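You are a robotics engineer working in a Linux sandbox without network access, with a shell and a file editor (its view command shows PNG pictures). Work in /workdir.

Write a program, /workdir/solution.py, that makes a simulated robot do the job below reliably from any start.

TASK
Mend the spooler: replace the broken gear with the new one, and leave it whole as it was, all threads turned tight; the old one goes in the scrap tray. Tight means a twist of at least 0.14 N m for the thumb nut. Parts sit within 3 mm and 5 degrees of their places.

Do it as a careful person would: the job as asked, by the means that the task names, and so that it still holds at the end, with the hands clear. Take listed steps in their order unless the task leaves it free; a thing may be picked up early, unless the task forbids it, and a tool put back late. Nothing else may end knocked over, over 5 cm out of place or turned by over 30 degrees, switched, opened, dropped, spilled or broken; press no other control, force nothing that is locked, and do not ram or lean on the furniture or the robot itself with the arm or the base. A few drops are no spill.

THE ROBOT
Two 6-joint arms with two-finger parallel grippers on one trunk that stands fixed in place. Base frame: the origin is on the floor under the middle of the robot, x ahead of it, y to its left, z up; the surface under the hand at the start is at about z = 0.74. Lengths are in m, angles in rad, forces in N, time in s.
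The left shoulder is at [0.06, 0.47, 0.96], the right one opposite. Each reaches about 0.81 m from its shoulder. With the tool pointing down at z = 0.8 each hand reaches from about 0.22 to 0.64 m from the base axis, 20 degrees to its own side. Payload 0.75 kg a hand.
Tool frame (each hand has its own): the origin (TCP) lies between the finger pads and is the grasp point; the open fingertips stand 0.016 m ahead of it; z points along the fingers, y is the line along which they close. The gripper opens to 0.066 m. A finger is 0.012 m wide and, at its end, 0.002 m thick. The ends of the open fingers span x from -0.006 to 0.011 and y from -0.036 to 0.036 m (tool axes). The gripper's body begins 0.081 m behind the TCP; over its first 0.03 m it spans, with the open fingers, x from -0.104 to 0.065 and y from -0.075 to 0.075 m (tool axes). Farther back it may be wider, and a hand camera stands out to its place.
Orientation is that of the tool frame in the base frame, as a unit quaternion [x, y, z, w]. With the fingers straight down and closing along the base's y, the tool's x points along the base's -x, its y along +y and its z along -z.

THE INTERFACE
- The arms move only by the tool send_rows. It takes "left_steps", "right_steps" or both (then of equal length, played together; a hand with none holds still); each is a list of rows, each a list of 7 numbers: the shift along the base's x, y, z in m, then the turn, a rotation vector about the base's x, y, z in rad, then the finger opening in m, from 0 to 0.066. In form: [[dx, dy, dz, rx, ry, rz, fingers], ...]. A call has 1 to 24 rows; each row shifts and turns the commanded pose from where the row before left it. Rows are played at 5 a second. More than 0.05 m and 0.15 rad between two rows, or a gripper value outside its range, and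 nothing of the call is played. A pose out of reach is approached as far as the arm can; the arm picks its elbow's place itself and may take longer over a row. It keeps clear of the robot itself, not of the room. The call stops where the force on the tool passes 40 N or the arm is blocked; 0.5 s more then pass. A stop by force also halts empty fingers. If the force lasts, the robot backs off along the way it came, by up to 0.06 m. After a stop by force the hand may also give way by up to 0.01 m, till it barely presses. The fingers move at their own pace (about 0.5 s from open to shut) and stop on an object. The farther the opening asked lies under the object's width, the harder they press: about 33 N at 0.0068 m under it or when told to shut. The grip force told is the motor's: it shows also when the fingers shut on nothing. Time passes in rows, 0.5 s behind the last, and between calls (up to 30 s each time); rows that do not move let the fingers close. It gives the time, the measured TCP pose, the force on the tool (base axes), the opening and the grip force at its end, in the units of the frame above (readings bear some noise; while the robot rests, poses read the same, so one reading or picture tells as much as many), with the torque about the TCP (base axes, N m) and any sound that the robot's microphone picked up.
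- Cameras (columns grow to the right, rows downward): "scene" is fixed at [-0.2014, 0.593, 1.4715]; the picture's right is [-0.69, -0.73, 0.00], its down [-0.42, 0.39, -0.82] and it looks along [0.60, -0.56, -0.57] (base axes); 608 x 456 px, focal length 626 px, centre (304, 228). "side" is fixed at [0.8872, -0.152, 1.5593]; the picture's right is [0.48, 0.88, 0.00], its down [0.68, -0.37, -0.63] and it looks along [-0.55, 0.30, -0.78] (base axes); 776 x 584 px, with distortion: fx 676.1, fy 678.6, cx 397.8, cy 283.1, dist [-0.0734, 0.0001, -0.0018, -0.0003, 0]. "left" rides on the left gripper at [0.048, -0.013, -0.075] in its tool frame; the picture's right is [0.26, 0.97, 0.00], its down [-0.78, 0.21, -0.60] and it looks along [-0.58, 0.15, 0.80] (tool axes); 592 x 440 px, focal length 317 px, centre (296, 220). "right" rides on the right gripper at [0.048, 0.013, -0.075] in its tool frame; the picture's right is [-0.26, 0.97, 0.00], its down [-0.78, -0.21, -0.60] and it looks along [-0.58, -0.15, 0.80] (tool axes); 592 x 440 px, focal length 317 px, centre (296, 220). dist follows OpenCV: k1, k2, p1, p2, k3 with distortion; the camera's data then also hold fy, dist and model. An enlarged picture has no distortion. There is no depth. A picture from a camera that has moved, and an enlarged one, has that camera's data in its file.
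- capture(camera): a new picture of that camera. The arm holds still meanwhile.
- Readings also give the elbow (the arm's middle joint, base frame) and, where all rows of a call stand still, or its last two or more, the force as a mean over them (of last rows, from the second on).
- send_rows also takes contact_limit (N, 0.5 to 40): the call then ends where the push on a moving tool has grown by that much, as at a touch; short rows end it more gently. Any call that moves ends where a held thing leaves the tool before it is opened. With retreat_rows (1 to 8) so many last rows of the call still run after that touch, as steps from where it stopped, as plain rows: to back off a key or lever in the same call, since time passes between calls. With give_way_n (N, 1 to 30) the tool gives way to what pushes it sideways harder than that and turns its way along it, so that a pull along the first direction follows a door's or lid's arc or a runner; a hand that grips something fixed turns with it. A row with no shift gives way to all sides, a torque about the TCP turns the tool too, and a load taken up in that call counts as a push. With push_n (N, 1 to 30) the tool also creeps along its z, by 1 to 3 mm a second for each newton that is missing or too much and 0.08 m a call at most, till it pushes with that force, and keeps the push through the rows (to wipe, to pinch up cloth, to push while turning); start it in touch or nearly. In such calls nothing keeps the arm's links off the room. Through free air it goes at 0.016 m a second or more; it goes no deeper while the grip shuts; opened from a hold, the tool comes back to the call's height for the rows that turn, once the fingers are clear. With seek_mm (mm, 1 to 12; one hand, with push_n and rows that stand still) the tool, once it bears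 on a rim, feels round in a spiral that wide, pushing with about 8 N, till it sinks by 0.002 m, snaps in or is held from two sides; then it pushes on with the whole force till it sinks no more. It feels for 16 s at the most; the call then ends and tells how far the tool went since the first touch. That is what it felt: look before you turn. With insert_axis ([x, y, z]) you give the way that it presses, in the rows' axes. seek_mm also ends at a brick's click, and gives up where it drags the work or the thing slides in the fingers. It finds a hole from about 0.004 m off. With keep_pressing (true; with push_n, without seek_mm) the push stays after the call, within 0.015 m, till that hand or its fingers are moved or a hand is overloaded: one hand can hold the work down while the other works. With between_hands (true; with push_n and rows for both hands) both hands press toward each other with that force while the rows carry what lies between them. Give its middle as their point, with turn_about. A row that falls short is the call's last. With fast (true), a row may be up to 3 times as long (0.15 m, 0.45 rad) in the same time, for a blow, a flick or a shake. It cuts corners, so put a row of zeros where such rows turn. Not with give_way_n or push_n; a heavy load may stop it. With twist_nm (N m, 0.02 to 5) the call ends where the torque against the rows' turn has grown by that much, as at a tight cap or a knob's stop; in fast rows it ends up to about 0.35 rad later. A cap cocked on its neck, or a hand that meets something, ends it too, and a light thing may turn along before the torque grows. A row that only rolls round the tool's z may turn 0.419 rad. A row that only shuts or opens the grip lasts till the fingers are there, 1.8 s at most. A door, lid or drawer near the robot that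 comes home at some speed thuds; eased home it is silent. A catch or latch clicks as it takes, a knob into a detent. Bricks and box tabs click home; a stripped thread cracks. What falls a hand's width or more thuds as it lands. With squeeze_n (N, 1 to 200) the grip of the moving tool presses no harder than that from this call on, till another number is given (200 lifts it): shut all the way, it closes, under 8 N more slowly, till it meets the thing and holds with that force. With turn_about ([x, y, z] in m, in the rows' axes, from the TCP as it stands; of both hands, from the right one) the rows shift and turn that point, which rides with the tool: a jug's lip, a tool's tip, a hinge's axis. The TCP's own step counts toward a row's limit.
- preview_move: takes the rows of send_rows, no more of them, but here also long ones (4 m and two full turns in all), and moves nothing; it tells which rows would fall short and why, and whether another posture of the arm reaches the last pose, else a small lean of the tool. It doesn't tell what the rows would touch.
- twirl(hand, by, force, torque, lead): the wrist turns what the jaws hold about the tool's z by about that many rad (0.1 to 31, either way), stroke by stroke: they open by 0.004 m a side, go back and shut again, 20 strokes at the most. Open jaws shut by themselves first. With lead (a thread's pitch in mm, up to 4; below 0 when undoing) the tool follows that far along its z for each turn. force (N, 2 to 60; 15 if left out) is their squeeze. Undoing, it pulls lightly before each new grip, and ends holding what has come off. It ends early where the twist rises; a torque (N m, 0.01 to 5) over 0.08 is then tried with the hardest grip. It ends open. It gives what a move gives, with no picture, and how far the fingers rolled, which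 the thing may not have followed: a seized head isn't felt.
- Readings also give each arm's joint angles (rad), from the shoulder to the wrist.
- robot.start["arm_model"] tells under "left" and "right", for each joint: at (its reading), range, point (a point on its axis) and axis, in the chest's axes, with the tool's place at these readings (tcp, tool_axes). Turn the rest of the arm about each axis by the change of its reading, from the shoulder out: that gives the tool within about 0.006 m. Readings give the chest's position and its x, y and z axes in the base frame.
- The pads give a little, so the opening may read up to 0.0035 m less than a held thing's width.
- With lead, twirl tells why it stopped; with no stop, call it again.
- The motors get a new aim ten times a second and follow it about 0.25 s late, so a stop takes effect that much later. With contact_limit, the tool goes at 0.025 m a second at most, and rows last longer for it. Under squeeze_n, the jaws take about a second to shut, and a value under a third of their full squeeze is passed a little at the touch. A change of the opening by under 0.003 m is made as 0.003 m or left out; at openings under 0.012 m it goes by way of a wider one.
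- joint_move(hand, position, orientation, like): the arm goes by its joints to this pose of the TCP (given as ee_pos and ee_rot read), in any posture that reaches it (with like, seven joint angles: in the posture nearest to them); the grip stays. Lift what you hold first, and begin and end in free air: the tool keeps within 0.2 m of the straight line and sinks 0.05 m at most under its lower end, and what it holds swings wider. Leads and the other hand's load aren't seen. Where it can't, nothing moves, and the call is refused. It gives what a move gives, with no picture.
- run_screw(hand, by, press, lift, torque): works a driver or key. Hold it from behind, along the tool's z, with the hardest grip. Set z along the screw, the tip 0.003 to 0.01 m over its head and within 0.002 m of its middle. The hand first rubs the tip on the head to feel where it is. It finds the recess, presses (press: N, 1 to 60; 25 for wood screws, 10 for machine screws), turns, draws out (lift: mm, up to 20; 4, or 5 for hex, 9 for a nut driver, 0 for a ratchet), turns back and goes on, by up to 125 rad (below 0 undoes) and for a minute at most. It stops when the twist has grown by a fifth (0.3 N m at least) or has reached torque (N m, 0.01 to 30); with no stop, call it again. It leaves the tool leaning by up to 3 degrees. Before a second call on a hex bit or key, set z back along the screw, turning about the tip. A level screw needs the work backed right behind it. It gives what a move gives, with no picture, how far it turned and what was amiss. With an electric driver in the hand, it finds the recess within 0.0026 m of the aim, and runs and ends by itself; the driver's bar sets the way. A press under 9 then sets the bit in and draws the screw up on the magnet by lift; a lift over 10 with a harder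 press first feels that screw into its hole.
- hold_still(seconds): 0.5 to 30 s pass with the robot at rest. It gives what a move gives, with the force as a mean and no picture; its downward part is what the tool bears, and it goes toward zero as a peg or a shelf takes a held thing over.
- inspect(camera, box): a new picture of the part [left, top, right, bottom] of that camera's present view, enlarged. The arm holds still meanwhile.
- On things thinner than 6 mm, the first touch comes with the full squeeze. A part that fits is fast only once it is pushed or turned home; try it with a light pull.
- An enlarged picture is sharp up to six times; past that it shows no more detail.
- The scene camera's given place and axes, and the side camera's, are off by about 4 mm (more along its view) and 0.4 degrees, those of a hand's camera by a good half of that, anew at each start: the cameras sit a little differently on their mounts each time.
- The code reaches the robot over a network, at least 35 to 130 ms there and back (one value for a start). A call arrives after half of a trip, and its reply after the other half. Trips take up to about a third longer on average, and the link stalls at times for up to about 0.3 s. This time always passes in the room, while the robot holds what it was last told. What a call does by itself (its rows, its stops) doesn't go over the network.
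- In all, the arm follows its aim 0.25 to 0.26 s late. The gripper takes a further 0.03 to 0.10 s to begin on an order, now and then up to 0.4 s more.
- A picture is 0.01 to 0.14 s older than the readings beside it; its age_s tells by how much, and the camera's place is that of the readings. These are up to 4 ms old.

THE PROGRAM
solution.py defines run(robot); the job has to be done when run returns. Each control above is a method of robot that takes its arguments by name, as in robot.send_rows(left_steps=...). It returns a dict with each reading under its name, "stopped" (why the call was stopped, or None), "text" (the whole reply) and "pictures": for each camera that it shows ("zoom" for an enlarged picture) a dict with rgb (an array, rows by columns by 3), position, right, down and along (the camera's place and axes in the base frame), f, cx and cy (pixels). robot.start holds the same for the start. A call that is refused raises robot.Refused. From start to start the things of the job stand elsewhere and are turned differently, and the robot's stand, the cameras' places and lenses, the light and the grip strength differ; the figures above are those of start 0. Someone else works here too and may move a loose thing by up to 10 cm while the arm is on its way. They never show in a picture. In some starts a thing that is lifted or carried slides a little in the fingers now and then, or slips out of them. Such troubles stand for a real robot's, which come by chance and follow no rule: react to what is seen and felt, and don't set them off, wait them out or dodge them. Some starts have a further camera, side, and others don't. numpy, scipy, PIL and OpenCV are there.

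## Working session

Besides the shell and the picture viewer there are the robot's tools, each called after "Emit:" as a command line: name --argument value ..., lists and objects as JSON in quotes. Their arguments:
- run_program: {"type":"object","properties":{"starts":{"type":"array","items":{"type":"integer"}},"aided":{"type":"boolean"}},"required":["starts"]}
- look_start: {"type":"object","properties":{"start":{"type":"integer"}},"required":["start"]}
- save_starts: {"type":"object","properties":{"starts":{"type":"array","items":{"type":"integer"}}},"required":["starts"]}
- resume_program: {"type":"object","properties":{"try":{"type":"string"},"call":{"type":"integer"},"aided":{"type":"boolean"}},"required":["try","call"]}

Start 0 reads:
time_s: 0.0
left_ee_pos: [0.4534, 0.3266, 1.0117]
left_ee_rot: [0.001, 1.0, 0.002, -0.007]
left_ft_force: [-0.6, -0.4, -1.0]
left_wrist_torque: [-0.01, 0.02, 0.01]
left_grip_width: 0.0661
left_grasp_force: 0.0
left_joint angles: [0.349, 0.216, 0.0, 1.449, 0.002, 1.491, 0.346]
left_elbow: [0.1751, 0.428, 1.2401]
right_ee_pos: [0.3514, -0.0312, 0.9792]
right_ee_rot: [-0.002, 1.0, -0.007, -0.005]
right_ft_force: [0.1, 0.3, -0.3]
right_wrist_torque: [-0.03, 0.02, -0.03]
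right_grip_width: 0.0661
right_grasp_force: 0.1
right_joint angles: [0.984, 0.66, 0.0, 0.852, 0.0, 1.649, 0.981]
right_elbow: [0.188, -0.2779, 1.161]
chest position: [-0.0, 0.0001, 0.9602]
chest axes: [[1.0, 0.0, 0.0], [0.0, 1.0, 0.0], [0.0, 0.0, 1.0]]
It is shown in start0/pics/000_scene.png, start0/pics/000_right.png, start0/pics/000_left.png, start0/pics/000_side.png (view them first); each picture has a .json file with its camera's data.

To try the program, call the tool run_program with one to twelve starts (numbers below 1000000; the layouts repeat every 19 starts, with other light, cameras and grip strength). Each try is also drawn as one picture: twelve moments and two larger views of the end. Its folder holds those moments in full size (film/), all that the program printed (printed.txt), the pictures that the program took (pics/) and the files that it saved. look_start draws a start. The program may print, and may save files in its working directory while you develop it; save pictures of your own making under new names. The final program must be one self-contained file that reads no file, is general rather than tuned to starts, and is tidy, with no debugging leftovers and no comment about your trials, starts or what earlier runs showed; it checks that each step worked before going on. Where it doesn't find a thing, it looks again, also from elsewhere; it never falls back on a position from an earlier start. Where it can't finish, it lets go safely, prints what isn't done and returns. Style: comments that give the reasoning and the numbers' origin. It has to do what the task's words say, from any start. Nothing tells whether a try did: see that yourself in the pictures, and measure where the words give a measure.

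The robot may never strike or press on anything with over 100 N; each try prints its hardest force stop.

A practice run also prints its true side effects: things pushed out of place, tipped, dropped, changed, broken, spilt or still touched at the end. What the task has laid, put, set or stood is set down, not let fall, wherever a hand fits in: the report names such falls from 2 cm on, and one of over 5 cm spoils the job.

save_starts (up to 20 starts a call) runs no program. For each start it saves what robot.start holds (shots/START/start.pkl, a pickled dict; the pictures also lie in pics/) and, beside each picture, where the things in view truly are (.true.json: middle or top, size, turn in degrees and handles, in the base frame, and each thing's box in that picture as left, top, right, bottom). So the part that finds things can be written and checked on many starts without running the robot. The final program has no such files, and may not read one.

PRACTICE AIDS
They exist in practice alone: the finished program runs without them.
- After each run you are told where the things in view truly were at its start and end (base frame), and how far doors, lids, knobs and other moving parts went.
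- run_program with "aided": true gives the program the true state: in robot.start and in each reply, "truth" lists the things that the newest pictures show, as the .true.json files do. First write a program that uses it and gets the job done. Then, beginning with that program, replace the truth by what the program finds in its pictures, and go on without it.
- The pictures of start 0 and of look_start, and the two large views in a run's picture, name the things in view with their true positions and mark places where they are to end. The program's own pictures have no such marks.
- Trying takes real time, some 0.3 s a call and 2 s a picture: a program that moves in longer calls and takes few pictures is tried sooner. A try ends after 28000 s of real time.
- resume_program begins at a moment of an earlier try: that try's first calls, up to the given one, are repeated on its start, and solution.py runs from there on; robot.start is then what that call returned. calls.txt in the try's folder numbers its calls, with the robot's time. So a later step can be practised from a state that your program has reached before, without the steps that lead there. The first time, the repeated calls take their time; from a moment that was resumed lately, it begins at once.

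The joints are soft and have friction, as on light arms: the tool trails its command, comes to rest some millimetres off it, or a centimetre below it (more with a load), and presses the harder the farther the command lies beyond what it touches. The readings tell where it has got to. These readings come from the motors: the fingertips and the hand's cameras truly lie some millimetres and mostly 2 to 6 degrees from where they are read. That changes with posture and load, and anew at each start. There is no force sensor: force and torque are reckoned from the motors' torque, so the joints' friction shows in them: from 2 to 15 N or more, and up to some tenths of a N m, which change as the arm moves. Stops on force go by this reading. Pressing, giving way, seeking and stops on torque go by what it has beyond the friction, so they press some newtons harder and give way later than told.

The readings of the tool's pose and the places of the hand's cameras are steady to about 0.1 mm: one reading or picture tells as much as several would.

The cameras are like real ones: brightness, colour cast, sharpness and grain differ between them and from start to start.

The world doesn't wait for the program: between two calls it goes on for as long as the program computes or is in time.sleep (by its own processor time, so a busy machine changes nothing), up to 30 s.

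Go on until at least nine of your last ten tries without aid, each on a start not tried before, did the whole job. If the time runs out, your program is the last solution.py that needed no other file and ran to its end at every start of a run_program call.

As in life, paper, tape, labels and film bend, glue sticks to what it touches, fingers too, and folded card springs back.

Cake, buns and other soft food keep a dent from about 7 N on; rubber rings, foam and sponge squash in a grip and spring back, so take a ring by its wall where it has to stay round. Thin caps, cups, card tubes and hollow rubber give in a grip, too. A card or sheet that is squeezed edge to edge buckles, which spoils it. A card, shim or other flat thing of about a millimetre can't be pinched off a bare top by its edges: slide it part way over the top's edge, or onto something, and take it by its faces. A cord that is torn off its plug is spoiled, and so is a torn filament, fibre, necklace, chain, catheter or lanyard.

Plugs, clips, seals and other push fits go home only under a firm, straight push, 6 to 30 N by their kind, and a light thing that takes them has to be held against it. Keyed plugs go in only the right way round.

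```bash
cd /workdir; ls -la; ls -laR start0 | head -50; cat start0/pics/*.json; python3 -c "import cv2, numpy, scipy; print(cv2.__version__, numpy.__version__, scipy.__version__)"; nproc; free -g
```

```text
total 16
drwxr-xr-x  4 agent agent 4096 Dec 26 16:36 .
drwxr-xr-x 22 root  root  4096 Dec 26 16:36 ..
drwxr-xr-x  2 agent agent 4096 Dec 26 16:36 pics
drwxr-xr-x  3 agent agent 4096 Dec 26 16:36 start0
start0:
total 12
drwxr-xr-x 3 agent agent 4096 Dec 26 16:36 .
drwxr-xr-x 4 agent agent 4096 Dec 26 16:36 ..
drwxr-xr-x 2 agent agent 4096 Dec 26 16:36 pics

start0/pics:
total 1716
drwxr-xr-x 2 agent agent   4096 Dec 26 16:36 .
drwxr-xr-x 3 agent agent   4096 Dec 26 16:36 ..
-rw-r--r-- 1 agent agent    196 Jan  1  1970 000_left.json
-rw-r--r-- 1 agent agent 289660 Jan  1  1970 000_left.png
-rw-r--r-- 1 agent agent    200 Jan  1  1970 000_right.json
-rw-r--r-- 1 agent agent 339079 Jan  1  1970 000_right.png
-rw-r--r-- 1 agent agent    199 Jan  1  1970 000_scene.json
-rw-r--r-- 1 agent agent 446516 Jan  1  1970 000_scene.png
-rw-r--r-- 1 agent agent    276 Jan  1  1970 000_side.json
-rw-r--r-- 1 agent agent 647856 Jan  1  1970 000_side.png
{"position": [0.4068, 0.3137, 1.0868], "right": [-0.2548, 0.967, 0.0076], "down": [0.7843, 0.202, 0.5865], "along": [0.5655, 0.1554, -0.8099], "f": 317.3, "cx": 296.0, "cy": 220.0, "age_s": 0.023}{"position": [0.3045, -0.0178, 1.0555], "right": [0.2518, 0.9677, -0.0162], "down": [0.7825, -0.1937, 0.5916], "along": [0.5694, -0.1617, -0.806], "f": 317.3, "cx": 296.0, "cy": 220.0, "age_s": 0.049}{"position": [-0.2014, 0.593, 1.4715], "right": [-0.6852, -0.7283, 0.0], "down": [-0.4164, 0.3917, -0.8205], "along": [0.5976, -0.5622, -0.5717], "f": 626.4, "cx": 304.0, "cy": 228.0, "age_s": 0.052}{"position": [0.8872, -0.152, 1.5593], "right":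 [0.4804, 0.8771, 0.0], "down": [0.6815, -0.3732, -0.6295], "along": [-0.5521, 0.3024, -0.777], "f": 676.1, "cx": 397.8, "cy": 283.1, "fy": 678.6, "dist": [-0.0734, 0.0001, -0.0018, -0.0003, 0], "model": "radial", "age_s": 0.053}4.12.0 2.3.5 1.16.1
2
               total        used        free      shared  buff/cache   available
Mem:               3           0           3           0           0           3
Swap:              0           0           0
```

View /workdir/start0/pics/000_scene.png

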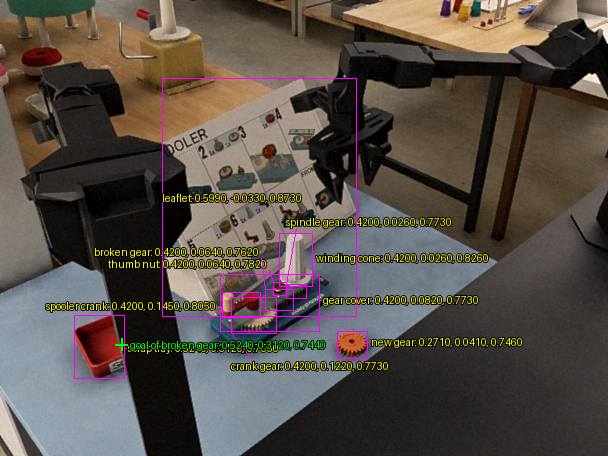

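View /workdir/start0/pics/000_side.png

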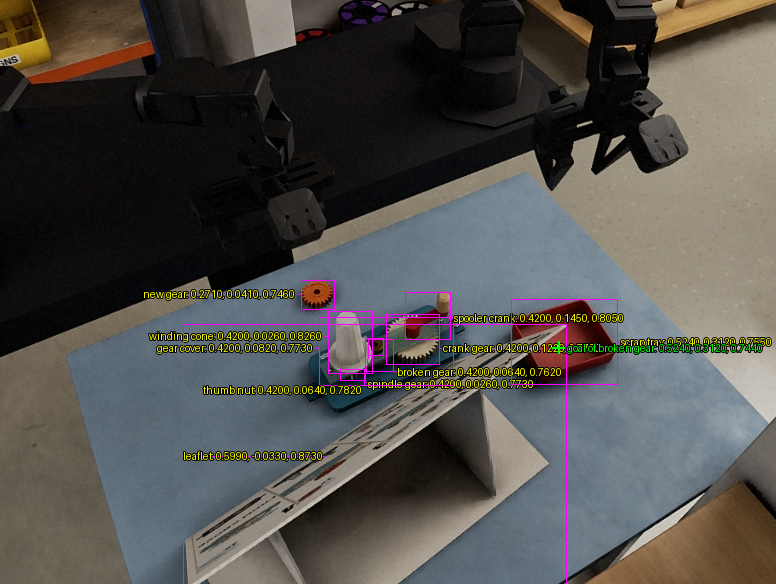

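View /workdir/start0/pics/000_left.png

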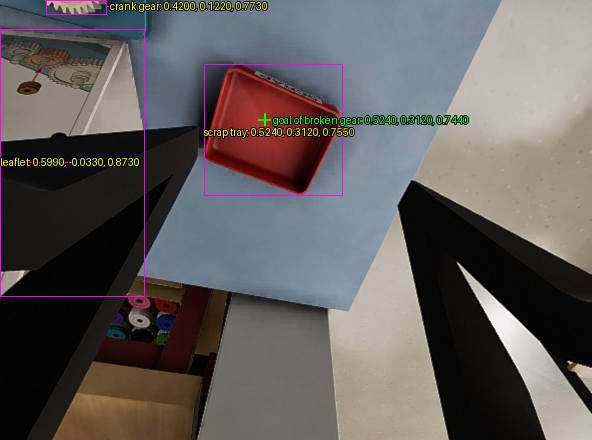

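View /workdir/start0/pics/000_right.png

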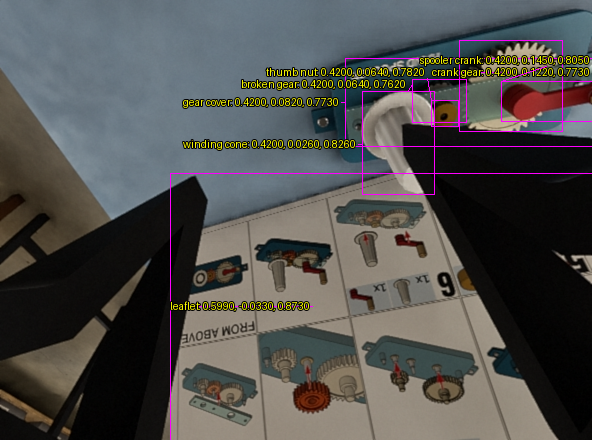

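Emit:
save_starts --starts '[0,1,2,3,4,5,6,7,8,9,10,11,12,13,14,15,16,17,18]'

```text
shots/0: start.pkl, pics/000_scene.true.json, pics/000_right.true.json, pics/000_left.true.json, pics/000_side.true.json
shots/1: start.pkl, pics/000_scene.true.json, pics/000_right.true.json, pics/000_left.true.json, pics/000_side.true.json
shots/2: start.pkl, pics/000_scene.true.json, pics/000_right.true.json, pics/000_left.true.json, pics/000_side.true.json
shots/3: start.pkl, pics/000_scene.true.json, pics/000_right.true.json, pics/000_left.true.json, pics/000_side.true.json
shots/4: start.pkl, pics/000_scene.true.json, pics/000_right.true.json, pics/000_left.true.json, pics/000_side.true.json
shots/5: start.pkl, pics/000_scene.true.json, pics/000_right.true.json, pics/000_left.true.json, pics/000_side.true.json
shots/6: start.pkl, pics/000_scene.true.json, pics/000_right.true.json, pics/000_left.true.json, pics/000_side.true.json
shots/7: start.pkl, pics/000_scene.true.json, pics/000_right.true.json, pics/000_left.true.json, pics/000_side.true.json
shots/8: start.pkl, pics/000_scene.true.json, pics/000_right.true.json, pics/000_left.true.json, pics/000_side.true.json
shots/9: start.pkl, pics/000_scene.true.json, pics/000_right.true.json, pics/000_left.true.json, pics/000_side.true.json
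shots/10: start.pkl, pics/000_scene.true.json, pics/000_right.true.json, pics/000_left.true.json, pics/000_side.true.json
shots/11: start.pkl, pics/000_scene.true.json, pics/000_right.true.json, pics/000_left.true.json, pics/000_side.true.json
shots/12: start.pkl, pics/000_scene.true.json, pics/000_right.true.json, pics/000_left.true.json, pics/000_side.true.json
shots/13: start.pkl, pics/000_scene.true.json, pics/000_right.true.json, pics/000_left.true.json, pics/000_side.true.json
shots/14: start.pkl, pics/000_scene.true.json, pics/000_right.true.json, pics/000_left.true.json, pics/000_side.true.json
shots/15: start.pkl, pics/000_scene.true.json, pics/000_right.true.json, pics/000_left.true.json, pics/000_side.true.json
shots/16: start.pkl, pics/000_scene.true.json, pics/000_right.true.json, pics/000_left.true.json, pics/000_side.true.json
shots/17: start.pkl, pics/000_scene.true.json, pics/000_right.true.json, pics/000_left.true.json, pics/000_side.true.json
shots/18: start.pkl, pics/000_scene.true.json, pics/000_right.true.json, pics/000_left.true.json, pics/000_side.true.json
```

```bash
cd /workdir; ls -R shots/0; cat shots/0/pics/000_scene.true.json; echo; python3 -c "
import pickle
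s=pickle.load(open('shots/0/start.pkl','rb'))
for k,v in s.items():
    if k=='pictures':
        for c,p in v.items(): print(c,{a:(b if a!='rgb' else b.shape) for a,b in p.items()})
    else: print(k,v)
"
```

```text
shots/0:
pics
start.pkl

shots/0/pics:
000_left.json
000_left.png
000_left.true.json
000_right.json
000_right.png
000_right.true.json
000_scene.json
000_scene.png
000_scene.true.json
000_side.json
000_side.png
000_side.true.json
{"time_s": 0.0, "things": [{"name": "crank gear", "centre": [0.42, 0.122, 0.773], "size": [0.071, 0.071, 0.034], "yaw": -90.0, "tilt": 0, "foot_top_z": [0.756, 0.79], "box": [231, 297, 276, 333]}, {"name": "spindle gear", "centre": [0.42, 0.026, 0.773], "size": [0.031, 0.031, 0.034], "yaw": -90.0, "tilt": 0, "foot_top_z": [0.756, 0.79], "box": [286, 284, 306, 298]}, {"name": "new gear", "centre": [0.271, 0.041, 0.746], "size": [0.043, 0.043, 0.012], "yaw": -126.0, "tilt": 0, "foot_top_z": [0.74, 0.752], "box": [337, 331, 367, 358]}, {"name": "gear cover", "centre": [0.42, 0.082, 0.773], "size": [0.192, 0.034, 0.006], "yaw": -90.0, "tilt": 0, "foot_top_z": [0.77, 0.776], "box": [220, 274, 319, 331]}, {"name": "thumb nut", "centre": [0.42, 0.064, 0.782], "size": [0.022, 0.022, 0.013], "yaw": -90.0, "tilt": 0, "foot_top_z": [0.776, 0.789], "box": [273, 282, 286, 295]}, {"name": "spooler crank", "centre": [0.42, 0.145, 0.805], "size": [0.068, 0.022, 0.054], "yaw": -90.0, "tilt": 0, "foot_top_z": [0.778, 0.832], "box": [222, 292, 260, 317]}, {"name": "winding cone", "centre": [0.42, 0.026, 0.826], "size": [0.058, 0.058, 0.096], "yaw": -90.0, "tilt": 0, "foot_top_z": [0.778, 0.874], "box": [279, 233, 312, 286]}, {"name": "broken gear", "centre": [0.42, 0.064, 0.762], "size": [0.043, 0.043, 0.012], "yaw": -82.0, "tilt": 0, "foot_top_z": [0.756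, 0.768], "box": [265, 289, 293, 310]}, {"name": "scrap tray", "top": [0.524, 0.312, 0.744], "size": [0.112, 0.092], "yaw": -99.0}, {"name": "scrap tray", "centre": [0.524, 0.312, 0.755], "size": [0.12, 0.1, 0.03], "yaw": -99.0, "tilt": 0, "foot_top_z": [0.74, 0.77], "box": [74, 315, 124, 378]}, {"name": "leaflet", "centre": [0.599, -0.033, 0.873], "size": [0.42, 0.193, 0.265], "yaw": -81.0, "tilt": 0, "foot_top_z": [0.74, 1.005], "box": [162, 78, 356, 316]}]}
stopped None
text time_s: 0.0
left_ee_pos: [0.4534, 0.3266, 1.0117]
left_ee_rot: [0.001, 1.0, 0.002, -0.007]
left_ft_force: [-0.6, -0.4, -1.0]
left_wrist_torque: [-0.01, 0.02, 0.01]
left_grip_width: 0.0661
left_grasp_force: 0.0
left_joint angles: [0.349, 0.216, 0.0, 1.449, 0.002, 1.491, 0.346]
left_elbow: [0.1751, 0.428, 1.2401]
right_ee_pos: [0.3514, -0.0312, 0.9792]
right_ee_rot: [-0.002, 1.0, -0.007, -0.005]
right_ft_force: [0.1, 0.3, -0.3]
right_wrist_torque: [-0.03, 0.02, -0.03]
right_grip_width: 0.0661
right_grasp_force: 0.1
right_joint angles: [0.984, 0.66, 0.0, 0.852, 0.0, 1.649, 0.981]
right_elbow: [0.188, -0.2779, 1.161]
chest position: [-0.0, 0.0001, 0.9602]
chest axes: [[1.0, 0.0, 0.0], [0.0, 1.0, 0.0], [0.0, 0.0, 1.0]]
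time_s 0.0
left_ee_pos [0.4534, 0.3266, 1.0117]
left_ee_rot [0.001, 1.0, 0.002, -0.007]
left_ft_force [-0.6, -0.4, -1.0]
left_wrist_torque [-0.01, 0.02, 0.01]
left_grip_width 0.0661
left_grasp_force 0.0
left_joint angles [0.349, 0.216, 0.0, 1.449, 0.002, 1.491, 0.346]
left_elbow [0.1751, 0.428, 1.2401]
right_ee_pos [0.3514, -0.0312, 0.9792]
right_ee_rot [-0.002, 1.0, -0.007, -0.005]
right_ft_force [0.1, 0.3, -0.3]
right_wrist_torque [-0.03, 0.02, -0.03]
right_grip_width 0.0661
right_grasp_force 0.1
right_joint angles [0.984, 0.66, 0.0, 0.852, 0.0, 1.649, 0.981]
right_elbow [0.188, -0.2779, 1.161]
chest position [-0.0, 0.0001, 0.9602]
chest axes [[1.0, 0.0, 0.0], [0.0, 1.0, 0.0], [0.0, 0.0, 1.0]]
scene {'position': array([-0.2014,  0.593 ,  1.4715]), 'right': array([-0.6852, -0.7283,  0.    ]), 'down': array([-0.4164,  0.3917, -0.8205]), 'along': array([ 0.5976, -0.5622, -0.5717]), 'f': 626.4, 'cx': 304.0, 'cy': 228.0, 'age_s': 0.052, 'rgb': (456, 608, 3)}
right {'position': array([ 0.3045, -0.0178,  1.0555]), 'right': array([ 0.2518,  0.9677, -0.0162]), 'down': array([ 0.7825, -0.1937,  0.5916]), 'along': array([ 0.5694, -0.1617, -0.806 ]), 'f': 317.3, 'cx': 296.0, 'cy': 220.0, 'age_s': 0.049, 'rgb': (440, 592, 3)}
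left {'position': array([0.4068, 0.3137, 1.0868]), 'right': array([-0.2548,  0.967 ,  0.0076]), 'down': array([0.7843, 0.202 , 0.5865]), 'along': array([ 0.5655,  0.1554, -0.8099]), 'f': 317.3, 'cx': 296.0, 'cy': 220.0, 'age_s': 0.023, 'rgb': (440, 592, 3)}
side {'position': array([ 0.8872, -0.152 ,  1.5593]), 'right': array([0.4804, 0.8771, 0.    ]), 'down': array([ 0.6815, -0.3732, -0.6295]), 'along': array([-0.5521,  0.3024, -0.777 ]), 'f': 676.1, 'cx': 397.8, 'cy': 283.1, 'fy': 678.6, 'dist': array([-0.0734,  0.0001, -0.0018, -0.0003,  0.    ]), 'model': 'radial', 'age_s': 0.053, 'rgb': (584, 776, 3)}
arm_model {'left': {'at': [0.34889, 0.21694, 0.0, 1.44897, 0.00175, 1.49103, 0.34645], 'range': [[-3.05433, 3.05433], [-1.81514, 1.22173], [0.0, 0.0], [0.03491, 3.10669], [-3.05433, 3.05433], [-1.8326, 2.19911], [-3.05433, 3.05433]], 'point': [[0.06, 0.47, -0.0481], [0.06, 0.47, 0.0], [0.06, 0.47, 0.0], [0.1753, 0.428, 0.2801], [0.3624, 0.36, 0.2612], [0.456, 0.326, 0.2517], [0.4544, 0.3263, 0.1469]], 'axis': [[0.0, 0.0, -1.0], [0.3418, 0.9398, 0.0], [0.0, 0.0, 0.0], [0.3418, 0.9398, 0.0], [-0.9355, 0.3403, 0.0949], [0.3417, 0.9398, -0.0017], [0.015, -0.0037, 0.9999]], 'slides': [False, False, False, False, False, False, False], 'tcp': [0.4531, 0.3267, 0.0519], 'tool_axes': [[-0.9999, 0.0015, 0.0142], [0.0015, 1.0, 0.0036], [-0.0142, 0.0037, -0.9999]]}, 'right': {'at': [0.98437, 0.65904, 0.0, 0.85085, 0.0007, 1.64951, 0.98], 'range': [[-3.05433, 3.05433], [-1.81514, 1.22173], [0.0, 0.0], [0.03491, 3.10669], [-3.05433, 3.05433], [-1.8326, 2.19911], [-3.05433, 3.05433]], 'point': [[0.06, -0.47, -0.048], [0.06, -0.47, 0.0], [0.06, -0.47, 0.0], [0.1877, -0.2778, 0.2007], [0.2982, -0.1115, 0.2129], [0.3534, -0.0284, 0.219], [0.3523, -0.0299, 0.1143]], 'axis': [[0.0, 0.0, 1.0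], [-0.8329, 0.5534, 0.0], [0.0, 0.0, 0.0], [-0.8329, 0.5534, 0.0], [0.5524, 0.8314, 0.0609], [-0.8329, 0.5533, 0.0007], [-0.0104, -0.0144, -0.9998]], 'slides': [False, False, False, False, False, False, False], 'tcp': [0.3514, -0.0312, 0.0193], 'tool_axes': [[-0.9999, -0.0036, 0.0097], [-0.0037, 0.9999, -0.0144], [-0.0097, -0.0144, -0.9999]]}}
```

```bash
cd /workdir; python3 -c "
import json,glob
for s in range(19):
    th={}
    for f in glob.glob(f'shots/{s}/pics/*.true.json'):
        d=json.load(open(f))
        L=d if isinstance(d,list) else d.get('things',d)
        for t in L: th[t['name']]=t
    print(s, sorted(glob.glob(f'shots/{s}/pics/*.png')).__len__())
    for n,t in sorted(th.items()): print('   ',{k:v for k,v in t.items() if k!='box'})
" | head -150
```

```text
0 4
    {'name': 'broken gear', 'centre': [0.42, 0.064, 0.762], 'size': [0.043, 0.043, 0.012], 'yaw': -82.0, 'tilt': 0, 'foot_top_z': [0.756, 0.768]}
    {'name': 'crank gear', 'centre': [0.42, 0.122, 0.773], 'size': [0.071, 0.071, 0.034], 'yaw': -90.0, 'tilt': 0, 'foot_top_z': [0.756, 0.79]}
    {'name': 'gear cover', 'centre': [0.42, 0.082, 0.773], 'size': [0.192, 0.034, 0.006], 'yaw': -90.0, 'tilt': 0, 'foot_top_z': [0.77, 0.776]}
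    {'name': 'leaflet', 'centre': [0.599, -0.033, 0.873], 'size': [0.42, 0.193, 0.265], 'yaw': -81.0, 'tilt': 0, 'foot_top_z': [0.74, 1.005]}
    {'name': 'new gear', 'centre': [0.271, 0.041, 0.746], 'size': [0.043, 0.043, 0.012], 'yaw': -126.0, 'tilt': 0, 'foot_top_z': [0.74, 0.752]}
    {'name': 'scrap tray', 'centre': [0.524, 0.312, 0.755], 'size': [0.12, 0.1, 0.03], 'yaw': -99.0, 'tilt': 0, 'foot_top_z': [0.74, 0.77]}
    {'name': 'spindle gear', 'centre': [0.42, 0.026, 0.773], 'size': [0.031, 0.031, 0.034], 'yaw': -90.0, 'tilt': 0, 'foot_top_z': [0.756, 0.79]}
    {'name': 'spooler crank', 'centre': [0.42, 0.145, 0.805], 'size': [0.068, 0.022, 0.054], 'yaw': -90.0, 'tilt': 0, 'foot_top_z': [0.778, 0.832]}
    {'name': 'thumb nut', 'centre': [0.42, 0.064, 0.782], 'size': [0.022, 0.022, 0.013], 'yaw': -90.0, 'tilt': 0, 'foot_top_z': [0.776, 0.789]}
    {'name': 'winding cone', 'centre': [0.42, 0.026, 0.826], 'size': [0.058, 0.058, 0.096], 'yaw': -90.0, 'tilt': 0, 'foot_top_z': [0.778, 0.874]}
1 4
    {'name': 'broken gear', 'centre': [0.47, 0.064, 0.762], 'size': [0.043, 0.043, 0.012], 'yaw': -82.0, 'tilt': 0, 'foot_top_z': [0.756, 0.768]}
    {'name': 'crank gear', 'centre': [0.47, 0.122, 0.773], 'size': [0.071, 0.071, 0.034], 'yaw': -90.0, 'tilt': 0, 'foot_top_z': [0.756, 0.79]}
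    {'name': 'gear cover', 'centre': [0.47, 0.082, 0.773], 'size': [0.192, 0.034, 0.006], 'yaw': -90.0, 'tilt': 0, 'foot_top_z': [0.77, 0.776]}
    {'name': 'leaflet', 'centre': [0.64, 0.083, 0.873], 'size': [0.42, 0.193, 0.265], 'yaw': -84.0, 'tilt': 0, 'foot_top_z': [0.74, 1.005]}
    {'name': 'new gear', 'centre': [0.314, -0.072, 0.746], 'size': [0.043, 0.043, 0.012], 'yaw': -19.0, 'tilt': 0, 'foot_top_z': [0.74, 0.752]}
    {'name': 'scrap tray', 'centre': [0.338, 0.305, 0.755], 'size': [0.12, 0.1, 0.03], 'yaw': -51.0, 'tilt': 0, 'foot_top_z': [0.74, 0.77]}
    {'name': 'spindle gear', 'centre': [0.47, 0.026, 0.773], 'size': [0.031, 0.031, 0.034], 'yaw': -90.0, 'tilt': 0, 'foot_top_z': [0.756, 0.79]}
    {'name': 'spooler crank', 'centre': [0.47, 0.145, 0.805], 'size': [0.068, 0.022, 0.054], 'yaw': -90.0, 'tilt': 0, 'foot_top_z': [0.778, 0.832]}
    {'name': 'thumb nut', 'centre': [0.47, 0.064, 0.782], 'size': [0.022, 0.022, 0.013], 'yaw': -90.0, 'tilt': 0, 'foot_top_z': [0.776, 0.789]}
    {'name': 'winding cone', 'centre': [0.47, 0.026, 0.826], 'size': [0.058, 0.058, 0.096], 'yaw': -90.0, 'tilt': 0, 'foot_top_z': [0.778, 0.874]}
2 4
    {'name': 'broken gear', 'centre': [0.42, -0.036, 0.762], 'size': [0.043, 0.043, 0.012], 'yaw': -82.0, 'tilt': 0, 'foot_top_z': [0.756, 0.768]}
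    {'name': 'crank gear', 'centre': [0.42, 0.022, 0.773], 'size': [0.071, 0.071, 0.034], 'yaw': -90.0, 'tilt': 0, 'foot_top_z': [0.756, 0.79]}
    {'name': 'gear cover', 'centre': [0.42, -0.018, 0.773], 'size': [0.192, 0.034, 0.006], 'yaw': -90.0, 'tilt': 0, 'foot_top_z': [0.77, 0.776]}
    {'name': 'leaflet', 'centre': [0.633, 0.076, 0.873], 'size': [0.42, 0.193, 0.265], 'yaw': -86.0, 'tilt': 0, 'foot_top_z': [0.74, 1.005]}
    {'name': 'new gear', 'centre': [0.339, 0.035, 0.746], 'size': [0.043, 0.043, 0.012], 'yaw': 98.0, 'tilt': 0, 'foot_top_z': [0.74, 0.752]}
    {'name': 'scrap tray', 'centre': [0.282, 0.221, 0.755], 'size': [0.12, 0.1, 0.03], 'yaw': -103.0, 'tilt': 0, 'foot_top_z': [0.74, 0.77]}
    {'name': 'spindle gear', 'centre': [0.42, -0.074, 0.773], 'size': [0.031, 0.031, 0.034], 'yaw': -90.0, 'tilt': 0, 'foot_top_z': [0.756, 0.79]}
    {'name': 'spooler crank', 'centre': [0.42, 0.045, 0.805], 'size': [0.068, 0.022, 0.054], 'yaw': -90.0, 'tilt': 0, 'foot_top_z': [0.778, 0.832]}
    {'name': 'thumb nut', 'centre': [0.42, -0.036, 0.782], 'size': [0.022, 0.022, 0.013], 'yaw': -90.0, 'tilt': 0, 'foot_top_z': [0.776, 0.789]}
    {'name': 'winding cone', 'centre': [0.42, -0.074, 0.826], 'size': [0.058, 0.058, 0.096], 'yaw': -90.0, 'tilt': 0, 'foot_top_z': [0.778, 0.874]}
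3 4
    {'name': 'broken gear', 'centre': [0.52, -0.086, 0.762], 'size': [0.043, 0.043, 0.012], 'yaw': -82.0, 'tilt': 0, 'foot_top_z': [0.756, 0.768]}
    {'name': 'crank gear', 'centre': [0.52, -0.028, 0.773], 'size': [0.071, 0.071, 0.034], 'yaw': -90.0, 'tilt': 0, 'foot_top_z': [0.756, 0.79]}
    {'name': 'gear cover', 'centre': [0.52, -0.068, 0.773], 'size': [0.192, 0.034, 0.006], 'yaw': -90.0, 'tilt': 0, 'foot_top_z': [0.77, 0.776]}
    {'name': 'new gear', 'centre': [0.393, -0.105, 0.746], 'size': [0.043, 0.043, 0.012], 'yaw': 82.0, 'tilt': 0, 'foot_top_z': [0.74, 0.752]}
    {'name': 'scrap tray', 'centre': [0.398, 0.185, 0.755], 'size': [0.12, 0.1, 0.03], 'yaw': -80.0, 'tilt': 0, 'foot_top_z': [0.74, 0.77]}
    {'name': 'spindle gear', 'centre': [0.52, -0.124, 0.773], 'size': [0.031, 0.031, 0.034], 'yaw': -90.0, 'tilt': 0, 'foot_top_z': [0.756, 0.79]}
    {'name': 'spooler crank', 'centre': [0.52, -0.005, 0.805], 'size': [0.068, 0.022, 0.054], 'yaw': -90.0, 'tilt': 0, 'foot_top_z': [0.778, 0.832]}
    {'name': 'thumb nut', 'centre': [0.52, -0.086, 0.782], 'size': [0.022, 0.022, 0.013], 'yaw': -90.0, 'tilt': 0, 'foot_top_z': [0.776, 0.789]}
    {'name': 'winding cone', 'centre': [0.52, -0.124, 0.826], 'size': [0.058, 0.058, 0.096], 'yaw': -90.0, 'tilt': 0, 'foot_top_z': [0.778, 0.874]}
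4 4
    {'name': 'broken gear', 'centre': [0.42, -0.036, 0.762], 'size': [0.043, 0.043, 0.012], 'yaw': -82.0, 'tilt': 0, 'foot_top_z': [0.756, 0.768]}
    {'name': 'crank gear', 'centre': [0.42, 0.022, 0.773], 'size': [0.071, 0.071, 0.034], 'yaw': -90.0, 'tilt': 0, 'foot_top_z': [0.756, 0.79]}
    {'name': 'gear cover', 'centre': [0.42, -0.018, 0.773], 'size': [0.192, 0.034, 0.006], 'yaw': -90.0, 'tilt': 0, 'foot_top_z': [0.77, 0.776]}
    {'name': 'leaflet', 'centre': [0.652, -0.013, 0.873], 'size': [0.42, 0.193, 0.265], 'yaw': -89.0, 'tilt': 0, 'foot_top_z': [0.74, 1.005]}
    {'name': 'new gear', 'centre': [0.415, -0.209, 0.746], 'size': [0.043, 0.043, 0.012], 'yaw': -175.0, 'tilt': 0, 'foot_top_z': [0.74, 0.752]}
    {'name': 'scrap tray', 'centre': [0.462, 0.225, 0.755], 'size': [0.12, 0.1, 0.03], 'yaw': -114.0, 'tilt': 0, 'foot_top_z': [0.74, 0.77]}
    {'name': 'spindle gear', 'centre': [0.42, -0.074, 0.773], 'size': [0.031, 0.031, 0.034], 'yaw': -90.0, 'tilt': 0, 'foot_top_z': [0.756, 0.79]}
    {'name': 'spooler crank', 'centre': [0.42, 0.045, 0.805], 'size': [0.068, 0.022, 0.054], 'yaw': -90.0, 'tilt': 0, 'foot_top_z': [0.778, 0.832]}
    {'name': 'thumb nut', 'centre': [0.42, -0.036, 0.782], 'size': [0.022, 0.022, 0.013], 'yaw': -90.0, 'tilt': 0, 'foot_top_z': [0.776, 0.789]}
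    {'name': 'winding cone', 'centre': [0.42, -0.074, 0.826], 'size': [0.058, 0.058, 0.096], 'yaw': -90.0, 'tilt': 0, 'foot_top_z': [0.778, 0.874]}
5 4
    {'name': 'broken gear', 'centre': [0.42, 0.014, 0.762], 'size': [0.043, 0.043, 0.012], 'yaw': -82.0, 'tilt': 0, 'foot_top_z': [0.756, 0.768]}
    {'name': 'crank gear', 'centre': [0.42, 0.072, 0.773], 'size': [0.071, 0.071, 0.034], 'yaw': -90.0, 'tilt': 0, 'foot_top_z': [0.756, 0.79]}
    {'name': 'gear cover', 'centre': [0.42, 0.032, 0.773], 'size': [0.192, 0.034, 0.006], 'yaw': -90.0, 'tilt': 0, 'foot_top_z': [0.77, 0.776]}
    {'name': 'leaflet', 'centre': [0.608, 0.134, 0.873], 'size': [0.42, 0.193, 0.265], 'yaw': -91.0, 'tilt': 0, 'foot_top_z': [0.74, 1.005]}
    {'name': 'new gear', 'centre': [0.347, -0.024, 0.746], 'size': [0.043, 0.043, 0.012], 'yaw': -100.0, 'tilt': 0, 'foot_top_z': [0.74, 0.752]}
    {'name': 'scrap tray', 'centre': [0.339, 0.252, 0.755], 'size': [0.12, 0.1, 0.03], 'yaw': -91.0, 'tilt': 0, 'foot_top_z': [0.74, 0.77]}
    {'name': 'spindle gear', 'centre': [0.42, -0.024, 0.773], 'size': [0.031, 0.031, 0.034], 'yaw': -90.0, 'tilt': 0, 'foot_top_z': [0.756, 0.79]}
    {'name': 'spooler crank', 'centre': [0.42, 0.095, 0.805], 'size': [0.068, 0.022, 0.054], 'yaw': -90.0, 'tilt': 0, 'foot_top_z': [0.778, 0.832]}
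    {'name': 'thumb nut', 'centre': [0.42, 0.014, 0.782], 'size': [0.022, 0.022, 0.013], 'yaw': -90.0, 'tilt': 0, 'foot_top_z': [0.776, 0.789]}
    {'name': 'winding cone', 'centre': [0.42, -0.024, 0.826], 'size': [0.058, 0.058, 0.096], 'yaw': -90.0, 'tilt': 0, 'foot_top_z': [0.778, 0.874]}
6 4
    {'name': 'broken gear', 'centre': [0.37, 0.064, 0.762], 'size': [0.043, 0.043, 0.012], 'yaw': -82.0, 'tilt': 0, 'foot_top_z': [0.756, 0.768]}
    {'name': 'crank gear', 'centre': [0.37, 0.122, 0.773], 'size': [0.071, 0.071, 0.034], 'yaw': -90.0, 'tilt': 0, 'foot_top_z': [0.756, 0.79]}
    {'name': 'gear cover', 'centre': [0.37, 0.082, 0.773], 'size': [0.192, 0.034, 0.006], 'yaw': -90.0, 'tilt': 0, 'foot_top_z': [0.77, 0.776]}
    {'name': 'leaflet', 'centre': [0.527, 0.128, 0.873], 'size': [0.42, 0.193, 0.265], 'yaw': -89.0, 'tilt': 0, 'foot_top_z': [0.74, 1.005]}
    {'name': 'new gear', 'centre': [0.277, -0.091, 0.746], 'size': [0.043, 0.043, 0.012], 'yaw': 0.0, 'tilt': 0, 'foot_top_z': [0.74, 0.752]}
    {'name': 'scrap tray', 'centre': [0.331, 0.347, 0.755], 'size': [0.12, 0.1, 0.03], 'yaw': -97.0, 'tilt': 0, 'foot_top_z': [0.74, 0.77]}
    {'name': 'spindle gear', 'centre': [0.37, 0.026, 0.773], 'size': [0.031, 0.031, 0.034], 'yaw': -90.0, 'tilt': 0, 'foot_top_z': [0.756, 0.79]}
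    {'name': 'spooler crank', 'centre': [0.37, 0.145, 0.805], 'size': [0.068, 0.022, 0.054], 'yaw': -90.0, 'tilt': 0, 'foot_top_z': [0.778, 0.832]}
    {'name': 'thumb nut', 'centre': [0.37, 0.064, 0.782], 'size': [0.022, 0.022, 0.013], 'yaw': -90.0, 'tilt': 0, 'foot_top_z': [0.776, 0.789]}
    {'name': 'winding cone', 'centre': [0.37, 0.026, 0.826], 'size': [0.058, 0.058, 0.096], 'yaw': -90.0, 'tilt': 0, 'foot_top_z': [0.778, 0.874]}
7 4
    {'name': 'broken gear', 'centre': [0.42, 0.014, 0.762], 'size': [0.043, 0.043, 0.012], 'yaw': -82.0, 'tilt': 0, 'foot_top_z': [0.756, 0.768]}
    {'name': 'crank gear', 'centre': [0.42, 0.072, 0.773], 'size': [0.071, 0.071, 0.034], 'yaw': -90.0, 'tilt': 0, 'foot_top_z': [0.756, 0.79]}
    {'name': 'gear cover', 'centre': [0.42, 0.032, 0.773], 'size': [0.192, 0.034, 0.006], 'yaw': -90.0, 'tilt': 0, 'foot_top_z': [0.77, 0.776]}
    {'name': 'leaflet', 'centre': [0.588, -0.015, 0.873], 'size': [0.42, 0.193, 0.265], 'yaw': -90.0, 'tilt': 0, 'foot_top_z': [0.74, 1.005]}
    {'name': 'new gear', 'centre': [0.289, -0.001, 0.746], 'size': [0.043, 0.043, 0.012], 'yaw': -92.0, 'tilt': 0, 'foot_top_z': [0.74, 0.752]}
    {'name': 'scrap tray', 'centre': [0.378, 0.29, 0.755], 'size': [0.12, 0.1, 0.03], 'yaw': -83.0, 'tilt': 0, 'foot_top_z': [0.74, 0.77]}
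    {'name': 'spindle gear', 'centre': [0.42, -0.024, 0.773], 'size': [0.031, 0.031, 0.034], 'yaw': -90.0, 'tilt': 0, 'foot_top_z': [0.756, 0.79]}
    {'name': 'spooler crank', 'centre': [0.42, 0.095, 0.805], 'size': [0.068, 0.022, 0.054], 'yaw': -90.0, 'tilt': 0, 'foot_top_z': [0.778, 0.832]}
    {'name': 'thumb nut', 'centre': [0.42, 0.014, 0.782], 'size': [0.022, 0.022, 0.013], 'yaw': -90.0, 'tilt': 0, 'foot_top_z': [0.776, 0.789]}
    {'name': 'winding cone', 'centre': [0.42, -0.024, 0.826], 'size': [0.058, 0.058, 0.096], 'yaw': -90.0, 'tilt': 0, 'foot_top_z': [0.778, 0.874]}
8 4
    {'name': 'broken gear', 'centre': [0.37, 0.064, 0.762], 'size': [0.043, 0.043, 0.012], 'yaw': -82.0, 'tilt': 0, 'foot_top_z': [0.756, 0.768]}
    {'name': 'crank gear', 'centre': [0.37, 0.122, 0.773], 'size': [0.071, 0.071, 0.034], 'yaw': -90.0, 'tilt': 0, 'foot_top_z': [0.756, 0.79]}
    {'name': 'gear cover', 'centre': [0.37, 0.082, 0.773], 'size': [0.192, 0.034, 0.006], 'yaw': -90.0, 'tilt': 0, 'foot_top_z': [0.77, 0.776]}
    {'name': 'leaflet', 'centre': [0.589, 0.182, 0.873], 'size': [0.42, 0.193, 0.265], 'yaw': -92.0, 'tilt': 0, 'foot_top_z': [0.74, 1.005]}
    {'name': 'new gear', 'centre': [0.225, 0.051, 0.746], 'size': [0.043, 0.043, 0.012], 'yaw': -61.0, 'tilt': 0, 'foot_top_z': [0.74, 0.752]}
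    {'name': 'scrap tray', 'centre': [0.244, 0.302, 0.755], 'size': [0.12, 0.1, 0.03], 'yaw': -66.0, 'tilt': 0, 'foot_top_z': [0.74, 0.77]}
    {'name': 'spindle gear', 'centre': [0.37, 0.026, 0.773], 'size': [0.031, 0.031, 0.034], 'yaw': -90.0, 'tilt': 0, 'foot_top_z': [0.756, 0.79]}
    {'name': 'spooler crank', 'centre': [0.37, 0.145, 0.805], 'size': [0.068, 0.022, 0.054], 'yaw': -90.0, 'tilt': 0, 'foot_top_z': [0.778, 0.832]}
    {'name': 'thumb nut', 'centre': [0.37, 0.064, 0.782], 'size': [0.022, 0.022, 0.013], 'yaw': -90.0, 'tilt': 0, 'foot_top_z': [0.776, 0.789]}
    {'name': 'winding cone', 'centre': [0.37, 0.026, 0.826], 'size': [0.058, 0.058, 0.096], 'yaw': -90.0, 'tilt': 0, 'foot_top_z': [0.778, 0.874]}
9 4
    {'name': 'broken gear', 'centre': [0.52, -0.086, 0.762], 'size': [0.043, 0.043, 0.012], 'yaw': -82.0, 'tilt': 0, 'foot_top_z': [0.756, 0.768]}
    {'name': 'crank gear', 'centre': [0.52, -0.028, 0.773], 'size': [0.071, 0.071, 0.034], 'yaw': -90.0, 'tilt': 0, 'foot_top_z': [0.756, 0.79]}
    {'name': 'gear cover', 'centre': [0.52, -0.068, 0.773], 'size': [0.192, 0.034, 0.006], 'yaw': -90.0, 'tilt': 0, 'foot_top_z': [0.77, 0.776]}
    {'name': 'leaflet', 'centre': [0.7, -0.052, 0.873], 'size': [0.42, 0.193, 0.265], 'yaw': -85.0, 'tilt': 0, 'foot_top_z': [0.74, 1.005]}
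    {'name': 'new gear', 'centre': [0.44, -0.296, 0.746], 'size': [0.043, 0.043, 0.012], 'yaw': -16.0, 'tilt': 0, 'foot_top_z': [0.74, 0.752]}
    {'name': 'scrap tray', 'centre': [0.455, 0.178, 0.755], 'size': [0.12, 0.1, 0.03], 'yaw': -124.0, 'tilt': 0, 'foot_top_z': [0.74, 0.77]}
    {'name': 'spindle gear', 'centre': [0.52, -0.124, 0.773], 'size': [0.031, 0.031, 0.034], 'yaw': -90.0, 'tilt': 0, 'foot_top_z': [0.756, 0.79]}
    {'name': 'spooler crank', 'centre': [0.52, -0.005, 0.805], 'size': [0.068, 0.022, 0.054], 'yaw': -90.0, 'tilt': 0, 'foot_top_z': [0.778, 0.832]}
    {'name': 'thumb nut', 'centre': [0.52, -0.086, 0.782], 'size': [0.022, 0.022, 0.013], 'yaw': -90.0, 'tilt': 0, 'foot_top_z': [0.776, 0.789]}
    {'name': 'winding cone', 'centre': [0.52, -0.124, 0.826], 'size': [0.058, 0.058, 0.096], 'yaw': -90.0, 'tilt': 0, 'foot_top_z': [0.778, 0.874]}
10 4
    {'name': 'broken gear', 'centre': [0.47, -0.036, 0.762], 'size': [0.043, 0.043, 0.012], 'yaw': -82.0, 'tilt': 0, 'foot_top_z': [0.756, 0.768]}
    {'name': 'crank gear', 'centre': [0.47, 0.022, 0.773], 'size': [0.071, 0.071, 0.034], 'yaw': -90.0, 'tilt': 0, 'foot_top_z': [0.756, 0.79]}
    {'name': 'gear cover', 'centre': [0.47, -0.018, 0.773], 'size': [0.192, 0.034, 0.006], 'yaw': -90.0, 'tilt': 0, 'foot_top_z': [0.77, 0.776]}
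    {'name': 'leaflet', 'centre': [0.668, -0.026, 0.873], 'size': [0.42, 0.193, 0.265], 'yaw': -90.0, 'tilt': 0, 'foot_top_z': [0.74, 1.005]}
    {'name': 'new gear', 'centre': [0.359, -0.131, 0.746], 'size': [0.043, 0.043, 0.012], 'yaw': -136.0, 'tilt': 0, 'foot_top_z': [0.74, 0.752]}
    {'name': 'scrap tray', 'centre': [0.467, 0.183, 0.755], 'size': [0.12, 0.1, 0.03], 'yaw': -118.0, 'tilt': 0, 'foot_top_z': [0.74, 0.77]}
    {'name': 'spindle gear', 'centre': [0.47, -0.074, 0.773], 'size': [0.031, 0.031, 0.034], 'yaw': -90.0, 'tilt': 0, 'foot_top_z': [0.756, 0.79]}
    {'name': 'spooler crank', 'centre': [0.47, 0.045, 0.805], 'size': [0.068, 0.022, 0.054], 'yaw': -90.0, 'tilt': 0, 'foot_top_z': [0.778, 0.832]}
    {'name': 'thumb nut', 'centre': [0.47, -0.036, 0.782], 'size': [0.022, 0.022, 0.013], 'yaw': -90.0, 'tilt': 0, 'foot_top_z': [0.776, 0.789]}
    {'name': 'winding cone', 'centre': [0.47, -0.074, 0.826], 'size': [0.058, 0.058, 0.096], 'yaw': -90.0, 'tilt': 0, 'foot_top_z': [0.778, 0.874]}
11 4
    {'name': 'broken gear', 'centre': [0.37, 0.064, 0.762], 'size': [0.043, 0.043, 0.012], 'yaw': -82.0, 'tilt': 0, 'foot_top_z': [0.756, 0.768]}
    {'name': 'crank gear', 'centre': [0.37, 0.122, 0.773], 'size': [0.071, 0.071, 0.034], 'yaw': -90.0, 'tilt': 0, 'foot_top_z': [0.756, 0.79]}
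    {'name': 'gear cover', 'centre': [0.37, 0.082, 0.773], 'size': [0.192, 0.034, 0.006], 'yaw': -90.0, 'tilt': 0, 'foot_top_z': [0.77, 0.776]}
    {'name': 'leaflet', 'centre': [0.576, 0.069, 0.873], 'size': [0.42, 0.193, 0.265], 'yaw': -96.0, 'tilt': 0, 'foot_top_z': [0.74, 1.005]}
    {'name': 'new gear', 'centre': [0.303, -0.101, 0.746], 'size': [0.043, 0.043, 0.012], 'yaw': -148.0, 'tilt': 0, 'foot_top_z': [0.74, 0.752]}
    {'name': 'scrap tray', 'centre': [0.416, 0.377, 0.755], 'size': [0.12, 0.1, 0.03], 'yaw': -101.0, 'tilt': 0, 'foot_top_z': [0.74, 0.77]}
    {'name': 'spindle gear', 'centre': [0.37, 0.026, 0.773], 'size': [0.031, 0.031, 0.034], 'yaw': -90.0, 'tilt': 0, 'foot_top_z': [0.756, 0.79]}
    {'name': 'spooler crank', 'centre': [0.37, 0.145, 0.805], 'size': [0.068, 0.022, 0.054], 'yaw': -90.0, 'tilt': 0, 'foot_top_z': [0.778, 0.832]}
    {'name': 'thumb nut', 'centre': [0.37, 0.064, 0.782], 'size': [0.022, 0.022, 0.013], 'yaw': -90.0, 'tilt': 0, 'foot_top_z': [0.776, 0.789]}
    {'name': 'winding cone', 'centre': [0.37, 0.026, 0.826], 'size': [0.058, 0.058, 0.096], 'yaw': -90.0, 'tilt': 0, 'foot_top_z': [0.778, 0.874]}
12 4
    {'name': 'broken gear', 'centre': [0.37, -0.086, 0.762], 'size': [0.043, 0.043, 0.012], 'yaw': -82.0, 'tilt': 0, 'foot_top_z': [0.756, 0.768]}
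    {'name': 'crank gear', 'centre': [0.37, -0.028, 0.773], 'size': [0.071, 0.071, 0.034], 'yaw': -90.0, 'tilt': 0, 'foot_top_z': [0.756, 0.79]}
    {'name': 'gear cover', 'centre': [0.37, -0.068, 0.773], 'size': [0.192, 0.034, 0.006], 'yaw': -90.0, 'tilt': 0, 'foot_top_z': [0.77, 0.776]}
    {'name': 'leaflet', 'centre': [0.554, -0.12, 0.873], 'size': [0.42, 0.193, 0.265], 'yaw': -92.0, 'tilt': 0, 'foot_top_z': [0.74, 1.005]}
    {'name': 'new gear', 'centre': [0.22, -0.327, 0.746], 'size': [0.043, 0.043, 0.012], 'yaw': 75.0, 'tilt': 0, 'foot_top_z': [0.74, 0.752]}
    {'name': 'scrap tray', 'centre': [0.389, 0.226, 0.755], 'size': [0.12, 0.1, 0.03], 'yaw': -74.0, 'tilt': 0, 'foot_top_z': [0.74, 0.77]}
    {'name': 'spindle gear', 'centre': [0.37, -0.124, 0.773], 'size': [0.031, 0.031, 0.034], 'yaw': -90.0, 'tilt': 0, 'foot_top_z': [0.756, 0.79]}
    {'name': 'spooler crank', 'centre': [0.37, -0.005, 0.805], 'size': [0.068, 0.022, 0.054], 'yaw': -90.0, 'tilt': 0, 'foot_top_z': [0.778, 0.832]}
    {'name': 'thumb nut', 'centre': [0.37, -0.086, 0.782], 'size': [0.022, 0.022, 0.013], 'yaw': -90.0, 'tilt': 0, 'foot_top_z': [0.776, 0.789]}
    {'name': 'winding cone', 'centre': [0.37, -0.124, 0.826], 'size': [0.058, 0.058, 0.096], 'yaw': -90.0, 'tilt': 0, 'foot_top_z': [0.778, 0.874]}
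13 4
    {'name': 'broken gear', 'centre': [0.47, 0.064, 0.762], 'size': [0.043, 0.043, 0.012], 'yaw': -82.0, 'tilt': 0, 'foot_top_z': [0.756, 0.768]}
    {'name': 'crank gear', 'centre': [0.47, 0.122, 0.773], 'size': [0.071, 0.071, 0.034], 'yaw': -90.0, 'tilt': 0, 'foot_top_z': [0.756, 0.79]}
    {'name': 'gear cover', 'centre': [0.47, 0.082, 0.773], 'size': [0.192, 0.034, 0.006], 'yaw': -90.0, 'tilt': 0, 'foot_top_z': [0.77, 0.776]}
    {'name': 'new gear', 'centre': [0.552, 0.023, 0.746], 'size': [0.043, 0.043, 0.012], 'yaw': 58.0, 'tilt': 0, 'foot_top_z': [0.74, 0.752]}
    {'name': 'scrap tray', 'centre': [0.374, 0.324, 0.755], 'size': [0.12, 0.1, 0.03], 'yaw': -65.0, 'tilt': 0, 'foot_top_z': [0.74, 0.77]}
    {'name': 'spindle gear', 'centre': [0.47, 0.026, 0.773], 'size': [0.031, 0.031, 0.034], 'yaw': -90.0, 'tilt': 0, 'foot_top_z': [0.756, 0.79]}
    {'name': 'spooler crank', 'centre': [0.47, 0.145, 0.805], 'size': [0.068, 0.022, 0.054], 'yaw': -90.0, 'tilt': 0, 'foot_top_z': [0.778, 0.832]}Exception ignored on flushing sys.stdout:
BrokenPipeError: [Errno 32] Broken pipe
```

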